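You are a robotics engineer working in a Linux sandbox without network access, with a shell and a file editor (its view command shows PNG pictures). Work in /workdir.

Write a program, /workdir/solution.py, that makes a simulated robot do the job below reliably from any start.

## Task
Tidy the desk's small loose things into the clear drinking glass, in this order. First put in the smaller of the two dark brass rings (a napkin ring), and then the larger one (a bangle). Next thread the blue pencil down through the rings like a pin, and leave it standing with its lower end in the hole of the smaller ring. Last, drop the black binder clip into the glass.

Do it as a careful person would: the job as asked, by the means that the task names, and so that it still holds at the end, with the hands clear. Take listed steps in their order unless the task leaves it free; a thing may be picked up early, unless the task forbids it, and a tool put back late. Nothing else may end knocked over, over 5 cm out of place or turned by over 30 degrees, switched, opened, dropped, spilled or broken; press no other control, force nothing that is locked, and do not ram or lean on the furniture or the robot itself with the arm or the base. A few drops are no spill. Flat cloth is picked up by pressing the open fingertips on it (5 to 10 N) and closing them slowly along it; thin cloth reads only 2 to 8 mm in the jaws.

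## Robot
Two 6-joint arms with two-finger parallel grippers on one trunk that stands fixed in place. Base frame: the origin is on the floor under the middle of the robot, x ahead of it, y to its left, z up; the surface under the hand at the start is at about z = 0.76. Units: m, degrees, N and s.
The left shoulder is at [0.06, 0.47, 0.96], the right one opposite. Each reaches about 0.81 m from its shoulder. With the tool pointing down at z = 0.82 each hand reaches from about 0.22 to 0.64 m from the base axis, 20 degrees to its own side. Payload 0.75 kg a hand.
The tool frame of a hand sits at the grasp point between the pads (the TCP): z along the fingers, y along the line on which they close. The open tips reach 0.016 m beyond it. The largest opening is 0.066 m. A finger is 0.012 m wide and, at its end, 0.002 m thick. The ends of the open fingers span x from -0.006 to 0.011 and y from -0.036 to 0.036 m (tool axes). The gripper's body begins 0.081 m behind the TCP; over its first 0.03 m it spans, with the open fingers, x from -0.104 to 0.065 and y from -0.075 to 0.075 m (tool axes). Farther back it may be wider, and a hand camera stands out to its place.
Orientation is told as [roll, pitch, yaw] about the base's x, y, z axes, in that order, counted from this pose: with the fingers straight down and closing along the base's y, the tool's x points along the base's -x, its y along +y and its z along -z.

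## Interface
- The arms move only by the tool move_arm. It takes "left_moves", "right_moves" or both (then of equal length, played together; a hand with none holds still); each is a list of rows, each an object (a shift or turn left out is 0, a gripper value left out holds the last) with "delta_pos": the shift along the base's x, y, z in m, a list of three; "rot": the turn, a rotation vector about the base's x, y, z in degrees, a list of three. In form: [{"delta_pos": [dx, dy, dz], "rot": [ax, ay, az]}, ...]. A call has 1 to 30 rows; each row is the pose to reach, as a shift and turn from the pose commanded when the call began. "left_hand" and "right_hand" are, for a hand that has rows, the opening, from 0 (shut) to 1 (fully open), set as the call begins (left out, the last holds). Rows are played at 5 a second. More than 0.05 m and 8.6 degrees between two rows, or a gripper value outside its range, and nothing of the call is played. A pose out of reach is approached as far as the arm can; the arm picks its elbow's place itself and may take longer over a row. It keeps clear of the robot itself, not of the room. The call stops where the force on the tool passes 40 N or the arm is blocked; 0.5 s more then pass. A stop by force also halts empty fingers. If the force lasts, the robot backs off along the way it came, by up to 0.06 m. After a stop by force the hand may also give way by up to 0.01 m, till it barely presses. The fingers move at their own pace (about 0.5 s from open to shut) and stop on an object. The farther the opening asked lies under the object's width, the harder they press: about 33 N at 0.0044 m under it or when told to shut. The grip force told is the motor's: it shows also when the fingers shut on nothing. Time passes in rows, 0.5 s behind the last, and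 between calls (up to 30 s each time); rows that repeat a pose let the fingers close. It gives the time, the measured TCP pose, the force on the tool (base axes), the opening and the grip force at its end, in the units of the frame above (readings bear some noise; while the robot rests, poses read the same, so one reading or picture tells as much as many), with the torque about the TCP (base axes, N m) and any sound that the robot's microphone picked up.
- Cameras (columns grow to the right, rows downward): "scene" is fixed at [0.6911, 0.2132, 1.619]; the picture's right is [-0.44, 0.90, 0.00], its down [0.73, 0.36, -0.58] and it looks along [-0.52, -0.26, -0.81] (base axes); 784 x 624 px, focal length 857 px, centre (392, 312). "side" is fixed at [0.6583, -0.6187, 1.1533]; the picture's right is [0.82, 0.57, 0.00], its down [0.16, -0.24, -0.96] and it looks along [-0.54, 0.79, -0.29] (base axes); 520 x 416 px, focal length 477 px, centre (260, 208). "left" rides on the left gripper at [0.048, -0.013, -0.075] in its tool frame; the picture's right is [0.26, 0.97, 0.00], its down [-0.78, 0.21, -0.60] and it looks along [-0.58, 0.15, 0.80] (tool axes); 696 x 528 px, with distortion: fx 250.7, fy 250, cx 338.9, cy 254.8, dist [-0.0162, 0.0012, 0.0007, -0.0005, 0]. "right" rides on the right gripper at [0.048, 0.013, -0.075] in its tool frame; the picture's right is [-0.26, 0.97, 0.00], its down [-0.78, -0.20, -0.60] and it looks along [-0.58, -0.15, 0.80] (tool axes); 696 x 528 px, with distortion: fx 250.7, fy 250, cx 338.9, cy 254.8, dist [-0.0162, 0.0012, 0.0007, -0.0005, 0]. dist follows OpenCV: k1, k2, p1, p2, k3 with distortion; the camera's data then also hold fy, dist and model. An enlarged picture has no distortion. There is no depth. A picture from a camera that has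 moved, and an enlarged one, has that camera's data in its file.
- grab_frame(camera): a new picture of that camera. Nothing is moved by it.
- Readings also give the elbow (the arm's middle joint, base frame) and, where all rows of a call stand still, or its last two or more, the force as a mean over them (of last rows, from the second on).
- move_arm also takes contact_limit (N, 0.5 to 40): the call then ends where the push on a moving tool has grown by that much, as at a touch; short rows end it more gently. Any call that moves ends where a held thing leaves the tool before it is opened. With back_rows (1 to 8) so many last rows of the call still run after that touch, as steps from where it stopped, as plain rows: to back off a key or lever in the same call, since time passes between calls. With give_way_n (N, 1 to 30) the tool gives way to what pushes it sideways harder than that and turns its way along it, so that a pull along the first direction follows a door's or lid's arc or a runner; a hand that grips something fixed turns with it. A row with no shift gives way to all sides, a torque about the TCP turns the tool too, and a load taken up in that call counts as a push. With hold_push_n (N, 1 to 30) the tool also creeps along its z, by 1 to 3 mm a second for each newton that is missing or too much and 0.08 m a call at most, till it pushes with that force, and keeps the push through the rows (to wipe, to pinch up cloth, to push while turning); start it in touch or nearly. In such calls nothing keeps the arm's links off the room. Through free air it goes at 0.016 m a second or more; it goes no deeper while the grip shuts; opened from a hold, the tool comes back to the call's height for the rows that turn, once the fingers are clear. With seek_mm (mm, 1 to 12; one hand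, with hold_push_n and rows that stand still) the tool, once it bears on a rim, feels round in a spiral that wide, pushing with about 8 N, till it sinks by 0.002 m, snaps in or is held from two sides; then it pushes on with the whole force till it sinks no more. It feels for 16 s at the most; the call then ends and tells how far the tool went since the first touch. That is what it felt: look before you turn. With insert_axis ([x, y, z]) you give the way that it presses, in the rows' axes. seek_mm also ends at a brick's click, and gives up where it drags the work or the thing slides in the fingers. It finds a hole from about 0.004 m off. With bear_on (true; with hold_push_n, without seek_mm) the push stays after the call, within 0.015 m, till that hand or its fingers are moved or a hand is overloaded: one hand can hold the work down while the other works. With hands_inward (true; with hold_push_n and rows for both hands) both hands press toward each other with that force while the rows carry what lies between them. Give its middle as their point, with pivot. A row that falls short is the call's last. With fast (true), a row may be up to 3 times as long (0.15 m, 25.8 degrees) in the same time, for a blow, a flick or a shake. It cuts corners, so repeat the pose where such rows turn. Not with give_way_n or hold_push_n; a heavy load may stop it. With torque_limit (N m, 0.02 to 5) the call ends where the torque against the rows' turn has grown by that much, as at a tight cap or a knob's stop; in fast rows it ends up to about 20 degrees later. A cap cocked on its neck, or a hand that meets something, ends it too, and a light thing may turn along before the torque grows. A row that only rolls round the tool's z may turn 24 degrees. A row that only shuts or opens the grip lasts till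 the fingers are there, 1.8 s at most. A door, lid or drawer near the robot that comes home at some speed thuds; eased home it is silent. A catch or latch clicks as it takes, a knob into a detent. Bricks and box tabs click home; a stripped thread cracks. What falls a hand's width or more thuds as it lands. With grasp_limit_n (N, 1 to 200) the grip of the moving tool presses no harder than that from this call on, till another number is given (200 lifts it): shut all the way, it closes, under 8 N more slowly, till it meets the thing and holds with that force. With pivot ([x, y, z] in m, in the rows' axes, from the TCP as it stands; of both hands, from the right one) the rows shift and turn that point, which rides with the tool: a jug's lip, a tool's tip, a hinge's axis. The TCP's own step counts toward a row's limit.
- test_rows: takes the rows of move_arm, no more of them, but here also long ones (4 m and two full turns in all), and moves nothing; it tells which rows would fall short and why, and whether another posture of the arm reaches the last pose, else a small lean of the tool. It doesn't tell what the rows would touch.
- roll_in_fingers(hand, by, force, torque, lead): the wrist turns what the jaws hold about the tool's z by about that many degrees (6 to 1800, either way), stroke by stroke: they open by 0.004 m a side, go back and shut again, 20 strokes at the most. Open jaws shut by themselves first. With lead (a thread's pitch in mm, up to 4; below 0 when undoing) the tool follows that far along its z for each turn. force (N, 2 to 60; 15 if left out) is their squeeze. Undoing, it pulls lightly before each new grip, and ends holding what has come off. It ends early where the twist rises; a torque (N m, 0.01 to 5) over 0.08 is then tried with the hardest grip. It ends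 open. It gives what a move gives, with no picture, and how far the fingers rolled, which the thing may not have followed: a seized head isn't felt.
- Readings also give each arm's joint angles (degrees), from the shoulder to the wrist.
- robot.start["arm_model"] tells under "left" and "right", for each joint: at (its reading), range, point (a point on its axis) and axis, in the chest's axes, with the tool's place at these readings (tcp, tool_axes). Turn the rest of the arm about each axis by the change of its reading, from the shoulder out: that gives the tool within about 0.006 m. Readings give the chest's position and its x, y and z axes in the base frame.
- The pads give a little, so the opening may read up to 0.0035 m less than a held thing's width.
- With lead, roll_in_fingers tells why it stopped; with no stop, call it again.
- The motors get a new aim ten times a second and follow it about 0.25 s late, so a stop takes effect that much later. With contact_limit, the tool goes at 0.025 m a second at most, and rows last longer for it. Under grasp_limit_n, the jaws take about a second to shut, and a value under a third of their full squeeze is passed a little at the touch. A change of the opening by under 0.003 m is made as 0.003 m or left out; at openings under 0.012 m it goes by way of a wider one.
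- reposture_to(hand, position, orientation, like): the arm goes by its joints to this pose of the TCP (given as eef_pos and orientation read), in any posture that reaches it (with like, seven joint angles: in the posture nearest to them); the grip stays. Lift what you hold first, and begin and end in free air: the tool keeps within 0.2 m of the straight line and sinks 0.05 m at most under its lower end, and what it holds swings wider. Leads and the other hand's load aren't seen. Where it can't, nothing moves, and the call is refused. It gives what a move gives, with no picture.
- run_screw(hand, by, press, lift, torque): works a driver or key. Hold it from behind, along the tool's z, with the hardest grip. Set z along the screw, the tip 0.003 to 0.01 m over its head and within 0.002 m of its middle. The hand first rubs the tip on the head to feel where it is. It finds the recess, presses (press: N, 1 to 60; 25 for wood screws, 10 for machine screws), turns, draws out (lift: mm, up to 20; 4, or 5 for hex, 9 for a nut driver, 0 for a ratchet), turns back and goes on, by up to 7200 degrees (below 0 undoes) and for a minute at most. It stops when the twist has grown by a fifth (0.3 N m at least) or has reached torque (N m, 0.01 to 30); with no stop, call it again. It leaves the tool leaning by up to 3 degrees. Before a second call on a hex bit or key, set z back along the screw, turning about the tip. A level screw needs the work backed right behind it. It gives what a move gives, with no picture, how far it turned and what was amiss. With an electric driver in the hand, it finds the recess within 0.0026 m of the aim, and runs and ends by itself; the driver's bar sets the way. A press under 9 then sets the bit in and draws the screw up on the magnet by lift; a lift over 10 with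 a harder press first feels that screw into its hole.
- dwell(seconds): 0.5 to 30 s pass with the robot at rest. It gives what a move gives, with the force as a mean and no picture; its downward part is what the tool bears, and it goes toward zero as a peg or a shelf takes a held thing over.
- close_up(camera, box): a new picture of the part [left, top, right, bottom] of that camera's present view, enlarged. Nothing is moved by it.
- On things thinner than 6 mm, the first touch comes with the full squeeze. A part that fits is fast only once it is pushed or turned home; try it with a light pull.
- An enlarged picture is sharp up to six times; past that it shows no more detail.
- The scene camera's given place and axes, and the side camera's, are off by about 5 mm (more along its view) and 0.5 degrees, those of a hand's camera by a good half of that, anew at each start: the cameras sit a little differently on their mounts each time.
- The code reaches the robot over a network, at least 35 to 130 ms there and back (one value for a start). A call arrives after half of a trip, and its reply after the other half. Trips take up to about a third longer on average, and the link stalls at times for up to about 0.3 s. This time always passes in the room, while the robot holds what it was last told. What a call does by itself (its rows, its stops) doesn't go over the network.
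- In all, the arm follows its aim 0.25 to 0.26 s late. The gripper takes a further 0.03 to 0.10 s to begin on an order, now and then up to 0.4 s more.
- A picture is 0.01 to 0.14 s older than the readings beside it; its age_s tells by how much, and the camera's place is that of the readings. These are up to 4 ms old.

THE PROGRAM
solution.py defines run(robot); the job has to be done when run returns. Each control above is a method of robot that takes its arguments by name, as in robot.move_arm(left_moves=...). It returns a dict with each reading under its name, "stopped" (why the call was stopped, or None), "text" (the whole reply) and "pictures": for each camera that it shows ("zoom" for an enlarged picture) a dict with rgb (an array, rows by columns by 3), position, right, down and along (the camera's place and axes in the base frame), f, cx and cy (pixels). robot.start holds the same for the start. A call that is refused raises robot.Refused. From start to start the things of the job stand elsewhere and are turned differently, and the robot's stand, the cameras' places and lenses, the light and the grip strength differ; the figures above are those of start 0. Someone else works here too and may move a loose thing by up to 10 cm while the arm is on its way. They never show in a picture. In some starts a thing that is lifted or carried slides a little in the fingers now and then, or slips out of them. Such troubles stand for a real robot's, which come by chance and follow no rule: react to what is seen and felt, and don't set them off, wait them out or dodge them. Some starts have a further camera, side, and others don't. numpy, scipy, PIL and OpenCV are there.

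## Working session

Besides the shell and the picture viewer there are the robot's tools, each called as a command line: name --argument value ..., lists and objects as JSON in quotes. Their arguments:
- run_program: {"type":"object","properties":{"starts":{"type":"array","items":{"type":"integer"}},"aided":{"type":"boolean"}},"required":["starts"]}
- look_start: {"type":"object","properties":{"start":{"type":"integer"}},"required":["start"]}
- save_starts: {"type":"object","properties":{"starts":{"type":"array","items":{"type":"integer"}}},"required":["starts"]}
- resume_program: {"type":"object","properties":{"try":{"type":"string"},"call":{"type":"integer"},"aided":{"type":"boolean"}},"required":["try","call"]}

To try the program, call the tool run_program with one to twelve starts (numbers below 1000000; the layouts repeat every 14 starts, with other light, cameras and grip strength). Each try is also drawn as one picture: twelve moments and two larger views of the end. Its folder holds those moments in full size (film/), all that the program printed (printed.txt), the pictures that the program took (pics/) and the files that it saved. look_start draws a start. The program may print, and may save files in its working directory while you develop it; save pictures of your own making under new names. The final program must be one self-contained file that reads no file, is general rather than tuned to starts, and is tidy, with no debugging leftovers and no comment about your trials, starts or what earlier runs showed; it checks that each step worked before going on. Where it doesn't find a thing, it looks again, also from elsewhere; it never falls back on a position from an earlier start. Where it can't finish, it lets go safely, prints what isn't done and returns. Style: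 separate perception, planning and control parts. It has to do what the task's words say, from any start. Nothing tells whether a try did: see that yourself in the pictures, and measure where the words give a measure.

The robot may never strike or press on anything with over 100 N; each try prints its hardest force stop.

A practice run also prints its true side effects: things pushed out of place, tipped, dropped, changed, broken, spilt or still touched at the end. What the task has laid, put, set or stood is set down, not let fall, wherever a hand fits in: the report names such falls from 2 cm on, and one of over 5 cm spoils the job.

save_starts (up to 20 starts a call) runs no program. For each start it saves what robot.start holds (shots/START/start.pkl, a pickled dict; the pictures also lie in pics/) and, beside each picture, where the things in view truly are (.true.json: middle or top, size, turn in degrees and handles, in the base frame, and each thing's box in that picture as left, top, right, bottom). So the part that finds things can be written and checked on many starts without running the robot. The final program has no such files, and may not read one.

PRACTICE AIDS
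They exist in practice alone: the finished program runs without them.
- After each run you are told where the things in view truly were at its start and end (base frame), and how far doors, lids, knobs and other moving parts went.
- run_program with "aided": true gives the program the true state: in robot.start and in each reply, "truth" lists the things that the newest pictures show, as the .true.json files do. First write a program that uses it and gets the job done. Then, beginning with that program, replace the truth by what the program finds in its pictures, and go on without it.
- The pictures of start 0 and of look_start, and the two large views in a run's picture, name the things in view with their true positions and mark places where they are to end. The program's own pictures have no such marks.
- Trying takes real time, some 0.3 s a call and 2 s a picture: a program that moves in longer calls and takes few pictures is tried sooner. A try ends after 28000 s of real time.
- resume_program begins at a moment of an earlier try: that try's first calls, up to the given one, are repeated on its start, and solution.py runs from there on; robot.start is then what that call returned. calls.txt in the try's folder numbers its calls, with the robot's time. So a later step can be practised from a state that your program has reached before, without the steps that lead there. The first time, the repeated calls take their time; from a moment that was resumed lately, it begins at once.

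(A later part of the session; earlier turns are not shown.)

```bash
cd /workdir && ls -la runs/025_start31 runs/025_start34 runs/025_start35 | head -60; cat src/27_watch.py; cat src/45_hands.py
```

```text
runs/025_start31:
total 1464
drwxr-xr-x  4 agent agent    4096 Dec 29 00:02 .
drwxr-xr-x 58 agent agent    4096 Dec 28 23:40 ..
-rw-r--r--  1 agent agent    3371 Jan  1  1970 calls.txt
drwxr-xr-x  2 agent agent    4096 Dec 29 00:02 film
-rw-r--r--  1 agent agent 1337869 Jan  1  1970 film.png
-rw-r--r--  1 agent agent   21774 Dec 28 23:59 log.txt
drwxr-xr-x  2 agent agent    4096 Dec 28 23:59 pics
-rw-r--r--  1 agent agent       0 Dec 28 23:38 printed.txt
-rw-r--r--  1 agent agent  109727 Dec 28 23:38 solution.py

runs/025_start34:
total 160
drwxr-xr-x  4 agent agent   4096 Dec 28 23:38 .
drwxr-xr-x 58 agent agent   4096 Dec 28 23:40 ..
drwxr-xr-x  2 agent agent  12288 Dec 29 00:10 .link
-rw-r--r--  1 agent agent  23811 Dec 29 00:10 log.txt
drwxr-xr-x  2 agent agent   4096 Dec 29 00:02 pics
-rw-r--r--  1 agent agent      0 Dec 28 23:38 printed.txt
-rw-r--r--  1 agent agent 109727 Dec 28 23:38 solution.py

runs/025_start35:
total 164
drwxr-xr-x  4 agent agent   4096 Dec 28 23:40 .
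drwxr-xr-x 58 agent agent   4096 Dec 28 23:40 ..
drwxr-xr-x  2 agent agent  12288 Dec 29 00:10 .link
-rw-r--r--  1 agent agent  23300 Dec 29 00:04 log.txt
drwxr-xr-x  2 agent agent   4096 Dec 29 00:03 pics
-rw-r--r--  1 agent agent     81 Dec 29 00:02 printed.txt
-rw-r--r--  1 agent agent 109727 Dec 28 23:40 solution.py


class Watch:
    """Keeps the room's things up to date from new pictures."""

    def __init__(self, eyes, room):
        self.eyes, self.room = eyes, room

    def glance(self, camera="scene", held=None):
        """Follow whatever has moved on the desk, as far as a camera shows it; a kind that is held isn't sought."""
        view = self.eyes.look(camera)
        self.glass_moved(view)
        for kind in [kind for kind in SURE if kind not in self.room.inside | {GLASS, held}]:
            known = self.room.things.get(kind)
            thing = known and spot(view, kind, known.middle(), (0.025, 0.025)) or spot(view, kind)
            if thing and not (known and known.apart(thing) < 0.012 or self.behind_glass(view, thing)):
                self.room.things[kind] = thing

    def glass_moved(self, view=None):
        """Follow the glass if the scene camera, or a given view, shows it elsewhere; tells whether that is far."""
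        view, known = view or self.eyes.look("scene"), self.room.things[GLASS]
        glass = spot(view, GLASS, known.point, (0.025, 0.025)) or spot(view, GLASS, demand=1.15)
        return glass is not None and known.apart(glass) > 0.015 and self.room.follow_glass(glass) > 0.03

    def behind_glass(self, view, thing):
        """Whether a thing that seems to lie on the desk may be in the glass instead."""
        centres = thing.spine()[0]
        rays = np.linspace(centres, [on_plane(view, centre, RIM_Z) for centre in centres], 10)
        return (self.room.from_glass(rays).min(axis=0) < 0).mean() > 0.25

    def thing(self, side, kind):
        """The thing that a hand is over, from that hand's camera; or None."""
        known = self.room.things[kind]
        view = self.eyes.look(side)
        return (spot(view, kind, known.middle(), (0.03, 0.03), 0.5, known.way)
                or spot(view, kind, known.middle(), (0.13, 0.13)))

    def glass(self, side, load):
        """The glass, from the camera of a hand over it; or None. A weak match will do where no other is found."""
        view = self.eyes.look(side)
        if load:
            hide_thing(view, load)
        known = self.room.things[GLASS].point
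        near = partial(spot, view, GLASS, known, (0.025, 0.025), 0.4)
        return near() or spot(view, GLASS, known, (0.13, 0.13)) or near(demand=0.85)

    def aligned(self, camera, kinds, top):
        """A list of one enlarged view of the glass and some height over it; it is empty if the glass isn't seen.

        The view is brought into agreement with the glass and with some kinds of ring in it.
        """
        glass, reach = self.room.things[GLASS], 0.02 if camera == "scene" else 0.035
        rings = [self.room.things[kind] for kind in kinds if kind in self.room.inside]
        box = glass.point + np.vstack([circle(0.04 + reach, 8) + height * UP for height in (-0.08, top)])
        view, match = align(self.eyes.look(camera, box), glass, rings, reach)
        return [view] if match > (0.36, 0.3, 0.27)[len(rings)] else []

    def in_glass(self, views, kind):
        """Note how some views show a thing in the glass or on its mouth, if they do."""
        rim = self.room.things[GLASS].point
        floor = rim + (FLOOR_Z - REST_Z[GLASS]) * UP
        if kind == RING:
            sideways = np.arange(-2, 3) * 0.004
            thing = fit_ring(views, Thing(kind, floor + TUBE * UP), (sideways, sideways, [0, 0.008, 0.016]),
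                             np.arange(-60, 61, 20))
        elif kind == BANGLE:
            thing = fit_ring(views, Thing(kind, rim), ([0], [0], np.arange(-0.03, 0.011, 0.004)), np.arange(-80, 81, 10))
        elif kind == PENCIL:
            thing = fit_standing_pencil(views, floor)
        else:
            thing = fit_dark_lump(views, kind, floor)
        if thing.score > IN_GLASS[kind] and norm((thing.point - rim)[:2]) < RADIUS[GLASS]:
            self.room.things[kind] = thing
            self.room.inside.add(kind)


class Hands:
    """What the hands can do; each move is planned from the room as it is known, and steered by new pictures."""

    PARK = (0.3, 0.42, 1.06)
    RIM_SEEMS_LOWER = 0.004

    def __init__(self, rig, room, watch, planner):
        self.rig, self.room, self.watch, self.planner = rig, room, watch, planner
        self.held = None

    # ---- Travelling

    def load(self, arm):
        """The thing that an arm holds, in tool axes; or None."""
        return self.held.grip.hold() if self.held and self.held.arm is arm else None

    def glance(self):
        self.watch.glance(held=self.held and self.held.grip.kind)

    def travel(self, arm, pos, axes, gap=None, lowest=0.0):
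        """Take a hand to a pose through free air; the last rows go by the droop that the arm has near their end."""
        rows = self.planner.route(arm, pos, axes, arm.gap if gap is None else gap, self.load(arm), lowest)
        if rows is None:
            raise Trouble("there is no free way for the arm")
        for part in np.split(rows, [-4] if len(rows) > 7 else []):
            arm.follow(part, gap)

    def park(self):
        """Take the empty hands out of the way, the one that is farther from the glass first."""
        for arm in sorted(self.rig.arms.values(), key=lambda arm: -norm(arm.pos - self.room.things[GLASS].point)):
            if not self.load(arm) and norm(arm.pos - arm.on_own_side(self.PARK)) > 0.03:
                self.travel(arm, arm.on_own_side(self.PARK), TOOL_DOWN)

    def post(self, observer, unlike, also=()):
        """Take an empty hand to where its camera sees the glass from another side than some eyes do."""
        view = self.planner.viewpoint(observer, unlike, also)
        if not np.isfinite(view.cost):
            raise Trouble("the hand can't look at the glass")
        self.travel(observer, view.pos, view.axes, FULL_GAP)

    def two_views(self, observer, kinds, top, also=()):
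        """Views of the glass from two sides; the observer's is the last."""
        views, tried = [], [self.planner.scene_eye]
        for _ in range(3):
            self.post(observer, tried, also)
            views = views or self.watch.aligned("scene", kinds, top)
            views += self.watch.aligned(observer.side, kinds, top)
            if len(views) > 1:
                return views
            if not views:
                self.glance()
            tried = [*tried, observer.pos] if views else [observer.pos]
        raise Trouble("the glass is not to be seen from two sides")

    # ---- On the desk

    @staticmethod
    def grips(pick):
        """Whether the jaws' opening is that of the thing."""
        return abs(pick.arm.gap - HELD_GAP[pick.grip.kind]) < (0.0045 if pick.grip.kind == PENCIL else 0.006)

    def check_hold(self):
        if self.held and not self.grips(self.held):
            raise Trouble(f"the {self.held.grip.kind} has slipped")

    def approach(self, pick):
        """Come nearer to a thing till two looks agree on where it is; gives the pose in which to grip it."""
        arm, grip, kind = pick.arm, pick.grip, pick.grip.kind
        planned = thing = self.room.things[kind]
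        for back in (HIGH_LOOK, LOW_LOOK, LOW_LOOK, LOW_LOOK):
            pos, axes = grip.pose(thing.point, grip.yaw_for(thing, pick.yaw))
            lookout = arm.kin.within_reach(pos - back * axes[:, 2], axes)
            if back == HIGH_LOOK:
                self.travel(arm, lookout, axes, FREE_GAP[kind])
            else:
                arm.line(lookout, axes)
            before, thing = thing, self.watch.thing(arm.side, kind)
            if thing is None:
                del self.room.things[kind]
                raise Trouble(f"the {kind} is not where it was")
            self.room.things[kind] = thing
            if thing.apart(planned) > 0.04:
                raise Trouble(f"the {kind} has moved")
            if back == LOW_LOOK and thing.apart(before) < 0.005:
                if self.watch.glass_moved():
                    raise Trouble("the glass has moved")
                return grip.pose(thing.point, grip.yaw_for(thing, pick.yaw))
        raise Trouble(f"the {kind} does not lie still")

    @staticmethod
    def touch_down(arm, pos, axes):
        """Feel for the desk at a pose, and leave the fingertips just over it."""
        arm.line(pos + 0.022 * UP, axes)
        arm.trim(pos + 0.022 * UP)
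        arm.line(pos + 0.009 * UP, step=0.007)
        if not arm.feel([arm.pos - 0.025 * UP]):
            raise Trouble("the desk was not felt")
        arm.trim(at_height(pos, arm.pos[2] + SKIM), within=0.0005)

    def take(self, pick):
        """Pick a thing up; jaws that stick on the desk are eased off it."""
        arm, kind = pick.arm, pick.grip.kind
        self.touch_down(arm, *self.approach(pick))
        arm.grip(0.0)
        for _ in range(4):
            if arm.gap > HELD_GAP[kind] + 0.006:
                arm.rise(0.002)
        if not self.grips(pick):
            arm.grip(FREE_GAP[kind])
            raise Trouble(f"the fingers missed the {kind}")
        self.held = pick
        del self.room.things[kind]
        arm.rise(0.03)
        self.check_hold()

    def let_go(self, gap):
        arm, self.held = self.held.arm, None
        arm.grip(gap)

    def set_down(self, place):
        arm, grip = self.held.arm, self.held.grip
        self.travel(arm, arm.kin.within_reach(place.pos + 0.04 * UP, place.axes), place.axes)
        self.touch_down(arm, place.pos, place.axes)
        self.let_go(FREE_GAP[grip.kind])
        self.room.things[grip.kind] = grip.hold().placed(place.pos, place.axes)
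        arm.rise(0.04)

    def empty(self):
        """Set down whatever is still in the fingers."""
        if self.held and self.held.arm.gap > 0.002:
            self.park()
            place = self.planner.resting_place(self.held.arm, self.held.grip)
            if not np.isfinite(place.cost):
                raise Trouble(f"there is no place to set the {self.held.grip.kind} down")
            self.set_down(place)
        self.held = None

    # ---- In the glass

    def hover(self, arm, plan, gap=None):
        """Bring a hand over the glass by a plan's stations; gives the plan, at the place where that hand sees it."""
        for _ in range(4):
            goal, planned = plan(), self.room.things[GLASS].point
            if not np.isfinite(goal.cost):
                raise Trouble("the hand can't get into the glass")
            shift, load = np.zeros(3), self.load(arm)
            for count, station in enumerate(goal.stations + 3 * goal.stations[-1:]):
                if count:
                    arm.line(station.pos + shift, station.axes)
                else:
                    self.travel(arm, station.pos, station.axes, gap)
                if count >= 2:
                    arm.trim(station.pos + shift)
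                self.check_hold()
                rim = self.watch.glass(arm.side, load and load.placed(arm.pos, arm.axes))
                if rim is None:
                    self.glance()
                    break
                change, shift = self.room.follow_glass(rim), (rim.point - planned) * LEVEL
                if norm(shift) > 0.03 or count and change > 0.014:
                    break
                if count >= 2 and change < 0.003:
                    higher = np.clip(rim.point[2] + self.RIM_SEEMS_LOWER - REST_Z[GLASS], -0.003, 0.008)
                    return goal.shifted(shift + higher * UP)
        raise Trouble("the glass does not stand still, or is not to be seen")

    @staticmethod
    def back_out(arm, goal):
        for station in goal.stations[:0:-1]:
            arm.line(station.pos, station.axes, step=0.012)

    def put_in(self):
        """Lower a ring or the clip into the glass, and let it go."""
        arm, grip = self.held.arm, self.held.grip
        goal = self.hover(arm, partial(self.planner.release, arm, grip))
        halfway = (goal.pos + goal.stations[-1].pos) / 2
        try:
            arm.line(halfway, goal.axes, step=0.008)
            arm.trim(halfway)
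            arm.line(goal.pos, step=0.006)
            arm.trim(goal.pos, within=0.0015, tries=2)
            self.check_hold()
            self.let_go(DROP_GAP[grip.kind])
        finally:
            self.back_out(arm, goal)

    def push_down(self, kind):
        """Push down a bangle or a clip that sticks up in the mouth of the glass, as far as it goes with ease."""
        self.park()
        arm = min(self.rig.arms.values(), key=lambda arm: self.planner.pushing(arm, kind).cost)
        goal = self.hover(arm, partial(self.planner.pushing, arm, kind), 0.0)
        try:
            arm.line(goal.inward[0], goal.axes, step=0.008)
            arm.trim(goal.inward[0])
            arm.feel(goal.inward[1:])
        finally:
            arm.rise(0.015)
            self.back_out(arm, goal)

    def thread(self):
        """Steer the pencil down its line, by the other hand's camera and the scene camera, and let it go."""
        arm, grip = self.held.arm, self.held.grip
        observer, hold, rings = self.rig.other(arm), grip.hold(), (RING, BANGLE)
        goal, planned = self.planner.release(arm, grip), self.planner.line
        if not np.isfinite(goal.cost):
            raise Trouble("the pencil can't be brought upright over the glass")
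        self.travel(arm, goal.stations[0].pos, goal.axes)
        views = self.two_views(observer, (RING,), 0.2, [(goal.pos, goal.axes)])
        self.watch.in_glass(views, BANGLE)
        self.planner.review()
        pencil, line = fit_upright_pencil(views, hold.placed(arm.pos, arm.axes), 0.015), self.planner.line
        if pencil.score < 2 or norm(line.point - planned.point) > 0.02:
            raise Trouble("the pencil is not to be seen over the glass")
        try:
            for back in (0.1, 0.05, 0.022, -0.002):
                tip = line.point - back * line.way
                for _ in range(3):
                    hold = pencil.held(arm.pos, arm.axes)
                    axes = aimed(arm.axes, hold.way, line.way) if angle_between(pencil.way, line.way) > 2.5 else arm.axes
                    arm.line(tip - axes @ hold.point, axes, step=0.01)
                    arm.trim(tip - arm.axes @ hold.point, within=0.0015, tries=2)
                    self.check_hold()
                    views = self.watch.aligned("scene", rings, 0.15) + self.watch.aligned(observer.side, rings, 0.15)
                    if not views:
                        raise Trouble("the glass is not where it was")
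                    pencil = fit_upright_pencil(views, hold.placed(arm.pos, arm.axes), 0.004)
                    if norm((pencil.point - tip) * [1, 1, 0.5]) < 0.004:
                        break
            self.let_go(DROP_GAP[PENCIL])
        finally:
            if self.held and self.grips(self.held):
                arm.line(arm.pos - max(RIM_Z + 0.03 - hold.placed(arm.pos, arm.axes).point[2], 0) * line.way)
            else:
                arm.line(arm.pos - PENCIL_RETREAT * arm.axes[:, 2])
        self.travel(arm, arm.on_own_side(self.PARK), TOOL_DOWN, lowest=self.PARK[2])
```

```bash
cd /workdir && cat src/20_things.py
```

```text
# ======================================================================================
# Perception: the things
# ======================================================================================


def soft(x, scale):
    """Squash values into -1 to 1, so that no one spot decides a match."""
    return x / np.sqrt(x * x + scale * scale)


def share(values, seen, least=0.5):
    """The mean of the values that were seen; it shrinks where less than a share of them was."""
    return (values * seen).sum(-1) / np.maximum(seen.sum(-1), least * seen.shape[-1])


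def across(patch, points, tangents, offsets):
    """Places in a patch at some distances to the side of a curve in space, as the camera sees it."""
    sideways = unit(np.cross(tangents, points - patch.view.position))
    cells = patch.cell(points)
    per_metre = (patch.cell(points + 0.002 * sideways) - cells) / 0.002
    return cells + np.reshape(offsets, (-1,) + (1,) * cells.ndim) * per_metre


def hoop(centres, frames, radius, count):
    """Points and tangents of circles."""
    spokes = circle(1.0, count)
    flipped = np.swapaxes(frames, -1, -2)
    return centres[:, None] + radius * spokes @ flipped, np.cross(UP, spokes) @ flipped


def line_strength(patch, images, cells):
    """How much the middle of three rows of places stands out as a thin line, light or dark, and greyer."""
    light, redness = (lookup(image, cells) for image in images)
    bright = np.minimum(light[1] - light[0], light[1] - light[2])
    dark = np.minimum(light[0] - light[1], light[2] - light[1])
    grey = np.minimum(redness[0], redness[2]) - redness[1]
    strength = np.maximum(np.maximum(bright, dark), 0) + np.maximum(grey, 0)
    return strength / (strength + 0.08), lookup(patch.seen, cells).min(axis=0) > 0.99


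def sight_frame(view, point):
    """Axes whose third runs along the line of sight to a point."""
    ray = unit(point - view.position)
    first = unit(np.cross(view.axes[:, 1], ray))
    return np.column_stack([first, np.cross(ray, first), ray])


def ring_match(patch, brass, kind, least, centres, frames):
    """How well brass rings at these places and in these planes fit a patch, up to 1."""
    cells = across(patch, *hoop(centres, frames, RADIUS[kind], 36), [-0.0078, -0.0035, 0.0035, 0.0078])
    values, seen = lookup(brass, cells), lookup(patch.seen, cells) > 0.99
    steps = soft(np.concatenate([values[1] - values[0], values[2] - values[3]], axis=-1), 0.15)
    return share(steps, np.concatenate([seen[0] & seen[1], seen[2] & seen[3]], axis=-1), least)


def rim_match(patch, images, least, centres, frames):
    """How well the glass's rim at these places and in these planes fits a patch, up to 1."""
    width = max(0.0028, 2.2 * patch.view.grain(patch.centre))
    cells = across(patch, *hoop(centres, frames, RADIUS[GLASS], 72), [-width, 0, width])
    return share(*line_strength(patch, images, cells), least)


def round_match(patch, kind, least):
    """The function that tells how well a ring or the rim, given by centres and frames, fits a patch."""
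    if kind == GLASS:
        return partial(rim_match, patch, [patch.blur(image, 0.0006) for image in (patch.light, patch.redness)], least)
    return partial(ring_match, patch, patch.blur(patch.brass, 0.001), kind, least)


def fit_round(view, kind, guess, least):
    """Refine a level ring or the glass's rim; its size in the picture tells how far off it is."""
    patch = Patch(view, guess, RADIUS[kind] + 0.03, np.clip(0.8 * view.grain(guess), 0.0004, 0.001))
    match = round_match(patch, kind, least)
    sight = sight_frame(view, guess)
    deep = 0.025 * norm(guess - view.position)

    def score(rows):
        return match(guess + rows @ sight.T, np.eye(3)) - 0.002 * (rows[:, 2] / deep) ** 2

    best, value = climb(score, np.zeros(3), [0.0012, 0.0012, deep], ((3, 3, 4), 2, 2))
    return Thing(kind, guess + sight @ best, UP, value)


def kernel_grid(patch, half):
    steps = np.arange(-int(half / patch.step), int(half / patch.step) + 1) * patch.step
    return np.meshgrid(steps, steps)


def ring_spots(patch, kind):
    """How much each place of a patch looks like the middle of a brass ring."""
    x, y = kernel_grid(patch, RADIUS[kind] + 0.016)
    off = np.hypot(x, y) - RADIUS[kind]
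    brass = soft(patch.blur(patch.brass, 0.0012) - np.median(patch.brass[patch.seen > 0]) - 0.08, 0.1) / 2
    means = []
    for zone in (abs(off) < 0.004, (off < -0.008) & (off > -0.016), (off > 0.008) & (off < 0.014)):
        kernel = (zone / zone.sum()).astype(np.float32)
        cover = cv2.filter2D(patch.seen, -1, kernel, borderType=cv2.BORDER_CONSTANT)
        means.append(cv2.filter2D(brass * patch.seen, -1, kernel) / np.maximum(cover, 0.4))
    return means[0] - np.maximum(means[1], means[2])


def rim_spots(patch):
    """How much the edges round each place of a patch run along a circle as wide as the glass's rim."""
    tensor = 0
    for image in (patch.light, patch.redness):
        image = patch.blur(image, 0.001)
        xx, xy, yy = (cv2.Sobel(image, -1, *order) * (0.001 / patch.step) ** 2 for order in ((2, 0), (1, 1), (0, 2)))
        tensor = tensor + np.stack([xx * xx - yy * yy, 2 * xy * (xx + yy), xx * xx + yy * yy + 2 * xy * xy], axis=-1)
    tensor = tensor * cv2.erode(patch.seen, np.ones((7, 7)))[..., None]
    x, y = kernel_grid(patch, RADIUS[GLASS] + 0.006)
    band = np.exp(-0.5 * ((np.hypot(x, y) - RADIUS[GLASS]) / 0.0016) ** 2)
    twice = 2 * np.arctan2(y, x)
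    return sum(cv2.filter2D(tensor[..., i] / (tensor[..., 2] + 0.003), -1, band * wave(twice) / band.sum(),
                            borderType=cv2.BORDER_CONSTANT) for i, wave in enumerate((np.cos, np.sin)))


def blackness(patch):
    """How much each place of a patch is without colour and no lighter than the wood."""
    seen = patch.seen > 0
    wood = seen & (patch.redness >= np.percentile(patch.redness[seen], 60))
    redness, brass, light = (patch.blur(image, 0.001) for image in (patch.redness, patch.brass, patch.light))
    colour = np.hypot(redness / max(0.5 * np.median(redness[wood]), 0.12), brass / 0.15)
    return patch.seen / (1 + colour ** 4) * (0.5 - 0.5 * soft(light - np.median(light[wood]) - 0.25, 0.08))


def clip_spots(patch):
    """How much each place of a patch looks like a small black thing."""
    black = blackness(patch)
    return (patch.blur(black, 0.006) - patch.blur(black, 0.02)) * patch.seen


CLIP_BODY = np.array([[x, y, z] for y in (-0.016, 0.016)
                      for x, z in ((-0.0105, -0.006), (0.011, -0.006), (-0.006, 0.0095), (0.011, -0.002))])
CLIP_WIRE = np.array([[0.017, -0.005], [0.036, -0.0057], [0.040, -0.003], [0.040, 0.003], [0.036, 0.0057], [0.017, 0.005]])


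def clip_outline(ray):
    """Points and tangents round the clip's body as seen along a ray, and along its handles; all in its own axes."""
    flat = CLIP_BODY[:, :2] - CLIP_BODY[:, 2:] * ray[:2] / ray[2]
    hull = cv2.convexHull(flat.astype(np.float32))[:, 0]
    curves = []
    for corners, count, height in ((np.vstack([hull, hull[:1]]), 40, 0.0), (CLIP_WIRE, 24, -0.002)):
        run = np.r_[0, np.cumsum(np.linalg.norm(np.diff(corners, axis=0), axis=1))]
        marks = np.linspace(0, run[-1], count + 1)
        path = np.column_stack([np.interp(marks, run, corners[:, 0]), np.interp(marks, run, corners[:, 1]),
                                np.full(count + 1, height)])
        curves += [(path[1:] + path[:-1]) / 2, unit(np.diff(path, axis=0))]
    return curves


def fit_clip(view, guess):
    """Fit the outline of the clip's body and the wire of its handles about a place on the desk."""
    patch = Patch(view, guess, 0.065, np.clip(0.8 * view.grain(guess), 0.0004, 0.001))
    fine = [patch.blur(image, 0.0005) for image in (patch.light, patch.redness)]
    light, redness = (patch.blur(image, 0.0009) for image in (patch.light, patch.redness))
    black = blackness(patch)
    width = max(0.002, 2 * view.grain(guess))

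    def score(rows):
        scores = np.zeros(len(rows))
        for yaw in np.unique(rows[:, 2]):
            chosen, frame = rows[:, 2] == yaw, axis_turn(2, yaw)
            centres = (guess + rows[chosen] * [1, 1, 0])[:, None]
            body, body_way, wire, wire_way = (c @ frame.T for c in clip_outline((guess - view.position) @ frame))
            cells = across(patch, centres + body, body_way, [0.0018, -0.0018, 0.004, -0.005])
            bright, red, dark = (lookup(image, cells) for image in (light, redness, black))
            seen = lookup(patch.seen, cells).min(axis=0) > 0.99
            edge = share(soft(red[1] - red[0] + 0.5 * np.clip(bright[1] - bright[0], -0.1, 0.15), 0.1), seen, 0.8)
            solid = share(dark[2] - dark[3], seen, 0.8)
            line = share(*line_strength(patch, fine, across(patch, centres + wire, wire_way, [-width, 0, width])), 0.7)
            scores[chosen] = np.cbrt(np.maximum(edge, 0) * np.maximum(solid, 0) * line)
        return scores

    rough = grid(np.arange(-4, 5) * 0.0017, np.arange(-4, 5) * 0.0017, np.arange(0, 360, 7.5))
    best, value = climb(score, rough[np.argmax(score(rough))], [0.0008, 0.0008, 3.0], (2, 2))
    return Thing(CLIP, guess + best * [1, 1, 0], heading(best[2]), value)


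def blueness(patch):
    """How much bluer than grey, and than what lies round it, each place of a patch is."""
    redness = patch.blur(patch.redness, 0.001)
    size = int(0.016 / patch.step) | 1
    around = cv2.morphologyEx(redness, cv2.MORPH_CLOSE, np.ones((size, size)))
    return (np.minimum(around, 0) - redness) * patch.seen


def blue_line(patch, blue, slants):
    """The straight line through the most blue of a patch, at one of some slants to its columns: a point and a way."""
    rows, columns = np.nonzero(blue > max(0.12, 0.35 * blue.max()))
    if len(rows) * patch.step ** 2 < 0.00008:
        return None
    cells = np.column_stack([columns, rows]).astype(float)
    normals = heading(slants)[:, :2]
    offsets = np.round(cells[::len(cells) // 1500 + 1] @ normals.T * patch.step / 0.002).astype(int)
    votes = np.stack([np.bincount(column - offsets.min(), minlength=np.ptp(offsets) + 1) for column in offsets.T])
    votes = ndimage.uniform_filter1d(votes.astype(float), 3, axis=1)
    angle, offset = np.unravel_index(np.argmax(votes), votes.shape)
    normal = normals[angle]
    middle = normal * (offset + offsets.min()) * 0.002 / patch.step
    for _ in range(3):
        near = cells[abs((cells - middle) @ normal) * patch.step < 0.006]
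        middle = near.mean(axis=0)
        way, normal = np.linalg.svd(near - middle, full_matrices=False)[2]
    return patch.point(middle), patch.axes[:, :2] @ way


def pencil_match(patch, blue, tips, way):
    """How well pencils with these tips fit: a wooden point, the blue shaft, and nothing blue beyond."""
    first, last = PENCIL_BLUE
    total = 0
    zones = ((first - 0.009, first - 0.001, 0.5), (first + 0.001, first + 0.009, 1), (first + 0.01, last - 0.01, 2),
             (last - 0.009, last - 0.001, 1), (last + 0.001, last + 0.012, 0.5))
    for index, (near, far, weight) in enumerate(zones):
        points = tips[:, None] - np.linspace(near, far, 40 if index == 2 else 8)[:, None] * way
        match = soft(patch.at(blue, points) - 0.1, 0.15) * (1 if 0 < index < 4 else -2)
        if index in (0, 4):
            wood = soft(patch.at(patch.brass + 0.5 * patch.redness, points) - 0.2, 0.15)
            match = match + wood * (1 if index == 0 else -1)
        total = total + weight * (match * (patch.at(patch.seen, points) > 0.99)).mean(axis=-1)
    return total / 6


def fit_pencil(patch, pointing=None):
    """The pencil that lies in the plane of a patch; if it is known to point roughly along its columns, that way."""
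    blue = blueness(patch)
    line = blue_line(patch, blue, np.arange(180.0) if pointing is None else np.arange(-45.0, 46))
    if line is None:
        return []
    middle, way = line
    found = []
    for way in (way, -way) if pointing is None else [way if way @ pointing > 0 else -way]:
        tips = middle + np.arange(0, PENCIL_LENGTH, 0.0005)[:, None] * way
        scores = pencil_match(patch, blue, tips, way)
        found.append(Thing(PENCIL, tips[np.argmax(scores)], way, float(scores.max())))
    return [max(found, key=lambda thing: thing.score)]


def find_things(view, kind, centre, half, least=0.75):
    """What in a view may be a thing of some kind, at rest on the desk within a box; best first."""
    centre = at_height(centre, REST_Z[kind])
    patch = Patch(view, centre, np.add(half, 0.1 if kind == PENCIL else 0.045), 0.001)
    if patch.seen.sum() < 1000:
        return []
    if kind == PENCIL:
        return fit_pencil(patch)
    spots = rim_spots(patch) if kind == GLASS else clip_spots(patch) if kind == CLIP else ring_spots(patch, kind)
    guesses = [p for p in patch.peaks(spots, 0.03, 40) if np.all(abs(p - centre)[:2] < half)][:6 if kind == CLIP else 3]
    found = [fit_clip(view, guess) if kind == CLIP else fit_round(view, kind, guess, least) for guess in guesses]
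    return sorted(found, key=lambda thing: -thing.score)


def facing_patch(view, point, half):
    """A patch that stands square to the line of sight."""
    return Patch(view, point, half, np.clip(0.8 * view.grain(point), 0.0005, 0.001), sight_frame(view, point))


def fit_ring(views, guess, shifts, tilts, least=0.6):
    """Fit a ring that needn't lie level to some views, starting from the best of some shifts and tilts."""
    matches = [round_match(facing_patch(view, guess.point, 0.075), guess.kind, least) for view in views]
    frame = guess.frame()

    def score(rows):
        return np.mean([match(guess.point + rows[:, :3], frame @ tipped(rows[:, 3:])) for match in matches], axis=0)

    rough = grid(*shifts, tilts, tilts)
    best, value = climb(score, rough[np.argmax(score(rough))], [0.002, 0.002, 0.002, 5, 5], (2, 2))
    way = (frame @ tipped(best[None, 3:]))[0, :, 2]
    return Thing(guess.kind, guess.point + best[:3], way * np.copysign(1, way[2]), value)


def align(view, glass, rings, reach):
    """Move a view so that it shows the glass and the rings in it where they are held to be; gives it and the match."""
    patch = facing_patch(view, glass.point - 0.03 * UP, 0.085 + reach)
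    parts = [(thing, round_match(patch, thing.kind, 0.6)) for thing in (glass, *rings)]
    deep = 0.025 * min(norm(glass.point - view.position), 0.3)

    def score(rows):
        centres, spins = glass.point + rows[:, :3] @ patch.axes.T, tipped(rows[:, 3:])
        matches = [match(centres + spins @ (thing.point - glass.point), spins @ thing.frame()) for thing, match in parts]
        return np.mean(matches, axis=0) - 0.003 * (rows[:, 2] / deep) ** 2 - 0.002 * (rows[:, 3:] ** 2).sum(axis=1)

    sideways = np.arange(-reach, reach, 0.002)
    rough = grid(sideways, sideways, deep * np.array([-3, 0, 3]), [0], [0])
    best, value = climb(score, rough[np.argmax(score(rough))], [0.0015, 0.0015, deep, 2, 2], (2, 2, 1))
    shift = patch.axes @ best[:3]
    return view.moved(-shift, tipped(best[None, 3:])[0].T, glass.point + shift), value


def fit_upright_pencil(views, guess, doubt):
    """Fit a pencil that points down to its lines in some views; the score counts the views that agree."""
    middle = guess.point - 0.08 * guess.way
    planes = []
    for view in views:
        facing = unit(np.cross(guess.way, middle - view.position))
        axes = np.column_stack([facing, guess.way, np.cross(facing, guess.way)])
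        for seen in fit_pencil(Patch(view, middle, (0.03 + 4 * doubt, 0.13), 0.0008, axes), guess.way):
            planes.append((view, seen, unit(np.cross(seen.point - view.position, seen.way))))
    frame = guess.frame()

    def pencil(x):
        return replace(guess, point=guess.point + x[:3], way=unit(frame @ [x[3], x[4], 1]))

    def errors(x):
        trial = pencil(x)
        ends = trial.point - np.array([[0.03], [0.12]]) * trial.way
        rows = []
        for view, seen, normal in planes:
            lengthwise = np.cross(normal, unit(seen.point - view.position)) @ (trial.point - view.position)
            rows.append(np.r_[(ends - view.position) @ normal / 0.001, lengthwise / 0.004 * (seen.score > 0.55)])
        return np.reshape(rows, (-1, 3))

    fit = least_squares(lambda x: np.r_[errors(x).ravel(), x / ([doubt] * 3 + [8 * doubt] * 2)], np.zeros(5),
                        x_scale=0.01, loss="soft_l1")
    return replace(pencil(fit.x), score=float((abs(errors(fit.x)[:, :2]) < 2.5).all(axis=1).sum()))


def fit_standing_pencil(views, floor):
    """Fit a pencil that stands on the glass's floor and leans through its mouth; a view along it does no harm.

    The score is the share of its blue shaft that the views show, taken together.
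    """
    first, last = PENCIL_BLUE
    marks = np.linspace(first, PENCIL_LENGTH, 36)
    signs, worst = np.where(marks < last, 1.0, -1.5), np.where(marks < RIM_Z - FLOOR_Z, -0.1, -1.0)
    mouth = floor + (RIM_Z - FLOOR_Z) * UP
    patches = [facing_patch(view, mouth, 0.16) for view in views]
    blues = [patch.blur(soft(blueness(patch) - 0.1, 0.15), 0.0015) for patch in patches]

    def pencil(rows):
        tips = floor + rows[..., :3]
        return tips, unit(tips - mouth - rows[..., [3, 4, 4]] * LEVEL)

    def score(rows):
        tips, ways = pencil(rows)
        total = -(rows[:, 2] / 0.03) ** 2
        for patch, blue in zip(patches, blues):
            cells = patch.cell(tips[:, None] - marks[:, None] * ways[:, None])
            lengths = np.linalg.norm(np.gradient(cells, axis=1), axis=-1) * patch.step
            total = total + (np.maximum(lookup(blue, cells), worst) * signs * lengths).sum(axis=1) / (last - first)
        return total

    steps = np.arange(-7, 8) * 0.0045
    rough = grid(steps, steps, [0], steps, steps)
    rough = rough[np.maximum(np.hypot(*rough[:, :2].T), np.hypot(*rough[:, 3:].T)) < 0.034]
    best, value = climb(score, rough[np.argmax(score(rough))], [0.002, 0.002, 0.003, 0.002, 0.002], (2, 2))
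    return Thing(PENCIL, *pencil(best), value)


def fit_dark_lump(views, kind, floor):
    """The place over the glass's floor that is blackest in all of some views; the glass's own sheen is lighter."""
    sideways = np.arange(-0.027, 0.028, 0.003)
    places = grid(sideways, sideways, np.arange(0.012, 0.1, 0.003))
    places = floor + places[np.hypot(places[:, 0], places[:, 1]) < 0.025]
    scores = []
    for view in views:
        patch = facing_patch(view, floor + 0.05 * UP, 0.08)
        red, seen = patch.blur(patch.light + patch.redness / 2, 0.001), patch.seen > 0
        wood = np.median(red[seen & (patch.redness >= np.percentile(patch.redness[seen], 60))])
        scores.append(patch.at(patch.blur(blackness(patch) * (0.5 + 0.5 * soft(wood - red - 0.15, 0.06)), 0.004), places))
    scores = np.prod(scores, axis=0) ** (1 / len(views))
    return Thing(kind, places[np.argmax(scores)], UP, float(scores.max()))
```

```bash
cd /workdir && for s in 27 28 29 30 32 33 36 37; do echo == $s; grep -e 'TRUE tumbler' -e PRINT -e END -e '!!' runs/025_start$s/log.txt | cut -c1-130; done
```

```text
== 27
   2.8   TRUE tumbler [0.36, 0.026, 0.806] 104.0 0
 357.4   TRUE tumbler [0.366, 0.026, 0.806] 100.0 0
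 376.3 END [<glass [0.3557 0.0209 0.851 ] [0. 0. 1.] s0.76> <napkin [0.3557 0.0209 0.7772] [-0.02 -0.05  1.  ] s0.56> <bangle [0.3
== 28
   3.5   TRUE tumbler [0.391, 0.005, 0.806] 66.0 0
 143.6   TRUE tumbler [0.392, -0.001, 0.806] 66.0 0
 190.4   TRUE tumbler [0.392, -0.001, 0.806] 67.0 0
 389.4 END [<glass [0.4057 0.0049 0.851 ] [0. 0. 1.] s0.76> <napkin [0.4037 0.0037 0.7748] [-0.04  0.05  1.  ] s0.59> <bangle [0.4
== 29
   2.6   TRUE tumbler [0.328, 0.035, 0.806] 72.0 0
 136.1   TRUE tumbler [0.328, 0.035, 0.806] 71.0 0
 217.5   TRUE tumbler [0.329, 0.035, 0.806] 71.0 0
 368.2 END [<glass [0.3338 0.034  0.851 ] [0. 0. 1.] s0.75> <napkin [0.3318 0.034  0.776 ] [-0.03  0.01  1.  ] s0.52> <bangle [0.3
== 30
   2.4   TRUE tumbler [0.418, 0.05, 0.806] 180.0 0
  68.9   TRUE tumbler [0.418, 0.05, 0.806] -180.0 0
 124.2   TRUE tumbler [0.418, 0.05, 0.806] 180.0 0
 161.5   TRUE tumbler [0.419, 0.051, 0.806] 178.0 0
 442.4 END [<glass [0.415  0.0553 0.851 ] [0. 0. 1.] s0.69> <napkin [0.4118 0.0593 0.7772] [-0.06  0.09  0.99] s0.50> <bangle [0.4
== 32
   2.6   TRUE tumbler [0.33, 0.1, 0.806] -90.0 0
 176.8   TRUE tumbler [0.314, 0.096, 0.806] -77.0 0
 247.1 take !! Trouble the binder clip has moved
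 247.1 bring !! Trouble the binder clip has moved
 247.1 PRINT the binder clip has moved
 323.3 hover !! Trouble the glass does not stand still, or is not to be seen
 323.3 put_in !! Trouble the glass does not stand still, or is not to be seen
 323.3 PRINT the glass does not stand still, or is not to be seen; trying again
 362.0 hover !! Trouble the glass does not stand still, or is not to be seen
 362.0 put_in !! Trouble the glass does not stand still, or is not to be seen
 362.0 bring !! Trouble the glass does not stand still, or is not to be seen
 362.0 PRINT the glass does not stand still, or is not to be seen
 488.6 END [<glass [0.3133 0.0951 0.851 ] [0. 0. 1.] s0.74> <napkin [0.3113 0.0951 0.7768] [-0.1   0.14  0.98] s0.53> <bangle [0.3
== 33
   2.6   TRUE tumbler [0.43, 0.0, 0.806] -90.0 0
 161.9   TRUE tumbler [0.431, 0.0, 0.806] -90.0 0
 446.3 END [<glass [0.4218 0.0077 0.851 ] [0. 0. 1.] s0.74> <napkin [0.423  0.0069 0.7768] [ 0.01 -0.02  1.  ] s0.58> <bangle [0.4
== 36
   2.8   TRUE tumbler [0.453, 0.099, 0.806] 178.0 0
 172.7 take !! Trouble a move was stopped: stopped in row 3 (left hand): the held thing left the tool; the commanded pose is now t
 172.7 bring !! Trouble a move was stopped: stopped in row 3 (left hand): the held thing left the tool; the commanded pose is now 
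 172.7 PRINT a move was stopped: stopped in row 3 (left hand): the held thing left the tool; the commanded pose is now the measure
 209.9 travel !! Trouble a move was stopped: stopped in row 5 (right hand): the held thing left the tool; the commanded pose is no
 209.9 thread !! Trouble a move was stopped: stopped in row 5 (right hand): the held thing left the tool; the commanded pose is no
 209.9 bring !! Trouble the pencil has slipped
 209.9 PRINT the pencil has slipped
 400.6 END [<glass [0.4581 0.0884 0.851 ] [0. 0. 1.] s0.69> <napkin [0.4553 0.0904 0.7724] [ 0.08 -0.1   0.99] s0.55> <bangle [0.4
== 37
   2.4   TRUE tumbler [0.268, 0.086, 0.806] 3.0 0
 127.5   TRUE tumbler [0.268, 0.087, 0.806] 1.0 0
 159.6   TRUE tumbler [0.268, 0.087, 0.806] 0.0 0
 358.4 take !! Trouble the binder clip is not where it was
 358.4 bring !! Trouble the binder clip is not where it was
 358.4 PRINT the binder clip is not where it was
 399.4 take !! Trouble the fingers missed the binder clip
 399.4 bring !! Trouble the fingers missed the binder clip
 399.4 PRINT the fingers missed the binder clip
 418.1 take !! Trouble the binder clip is not where it was
 418.1 bring !! Trouble the binder clip is not where it was
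 418.1 PRINT the binder clip is not where it was
 441.9 END [<glass [0.2643 0.0869 0.851 ] [0. 0. 1.] s0.61> <napkin [0.2655 0.0861 0.7748] [-0.04 -0.02  1.  ] s0.52> <bangle [0.2
```

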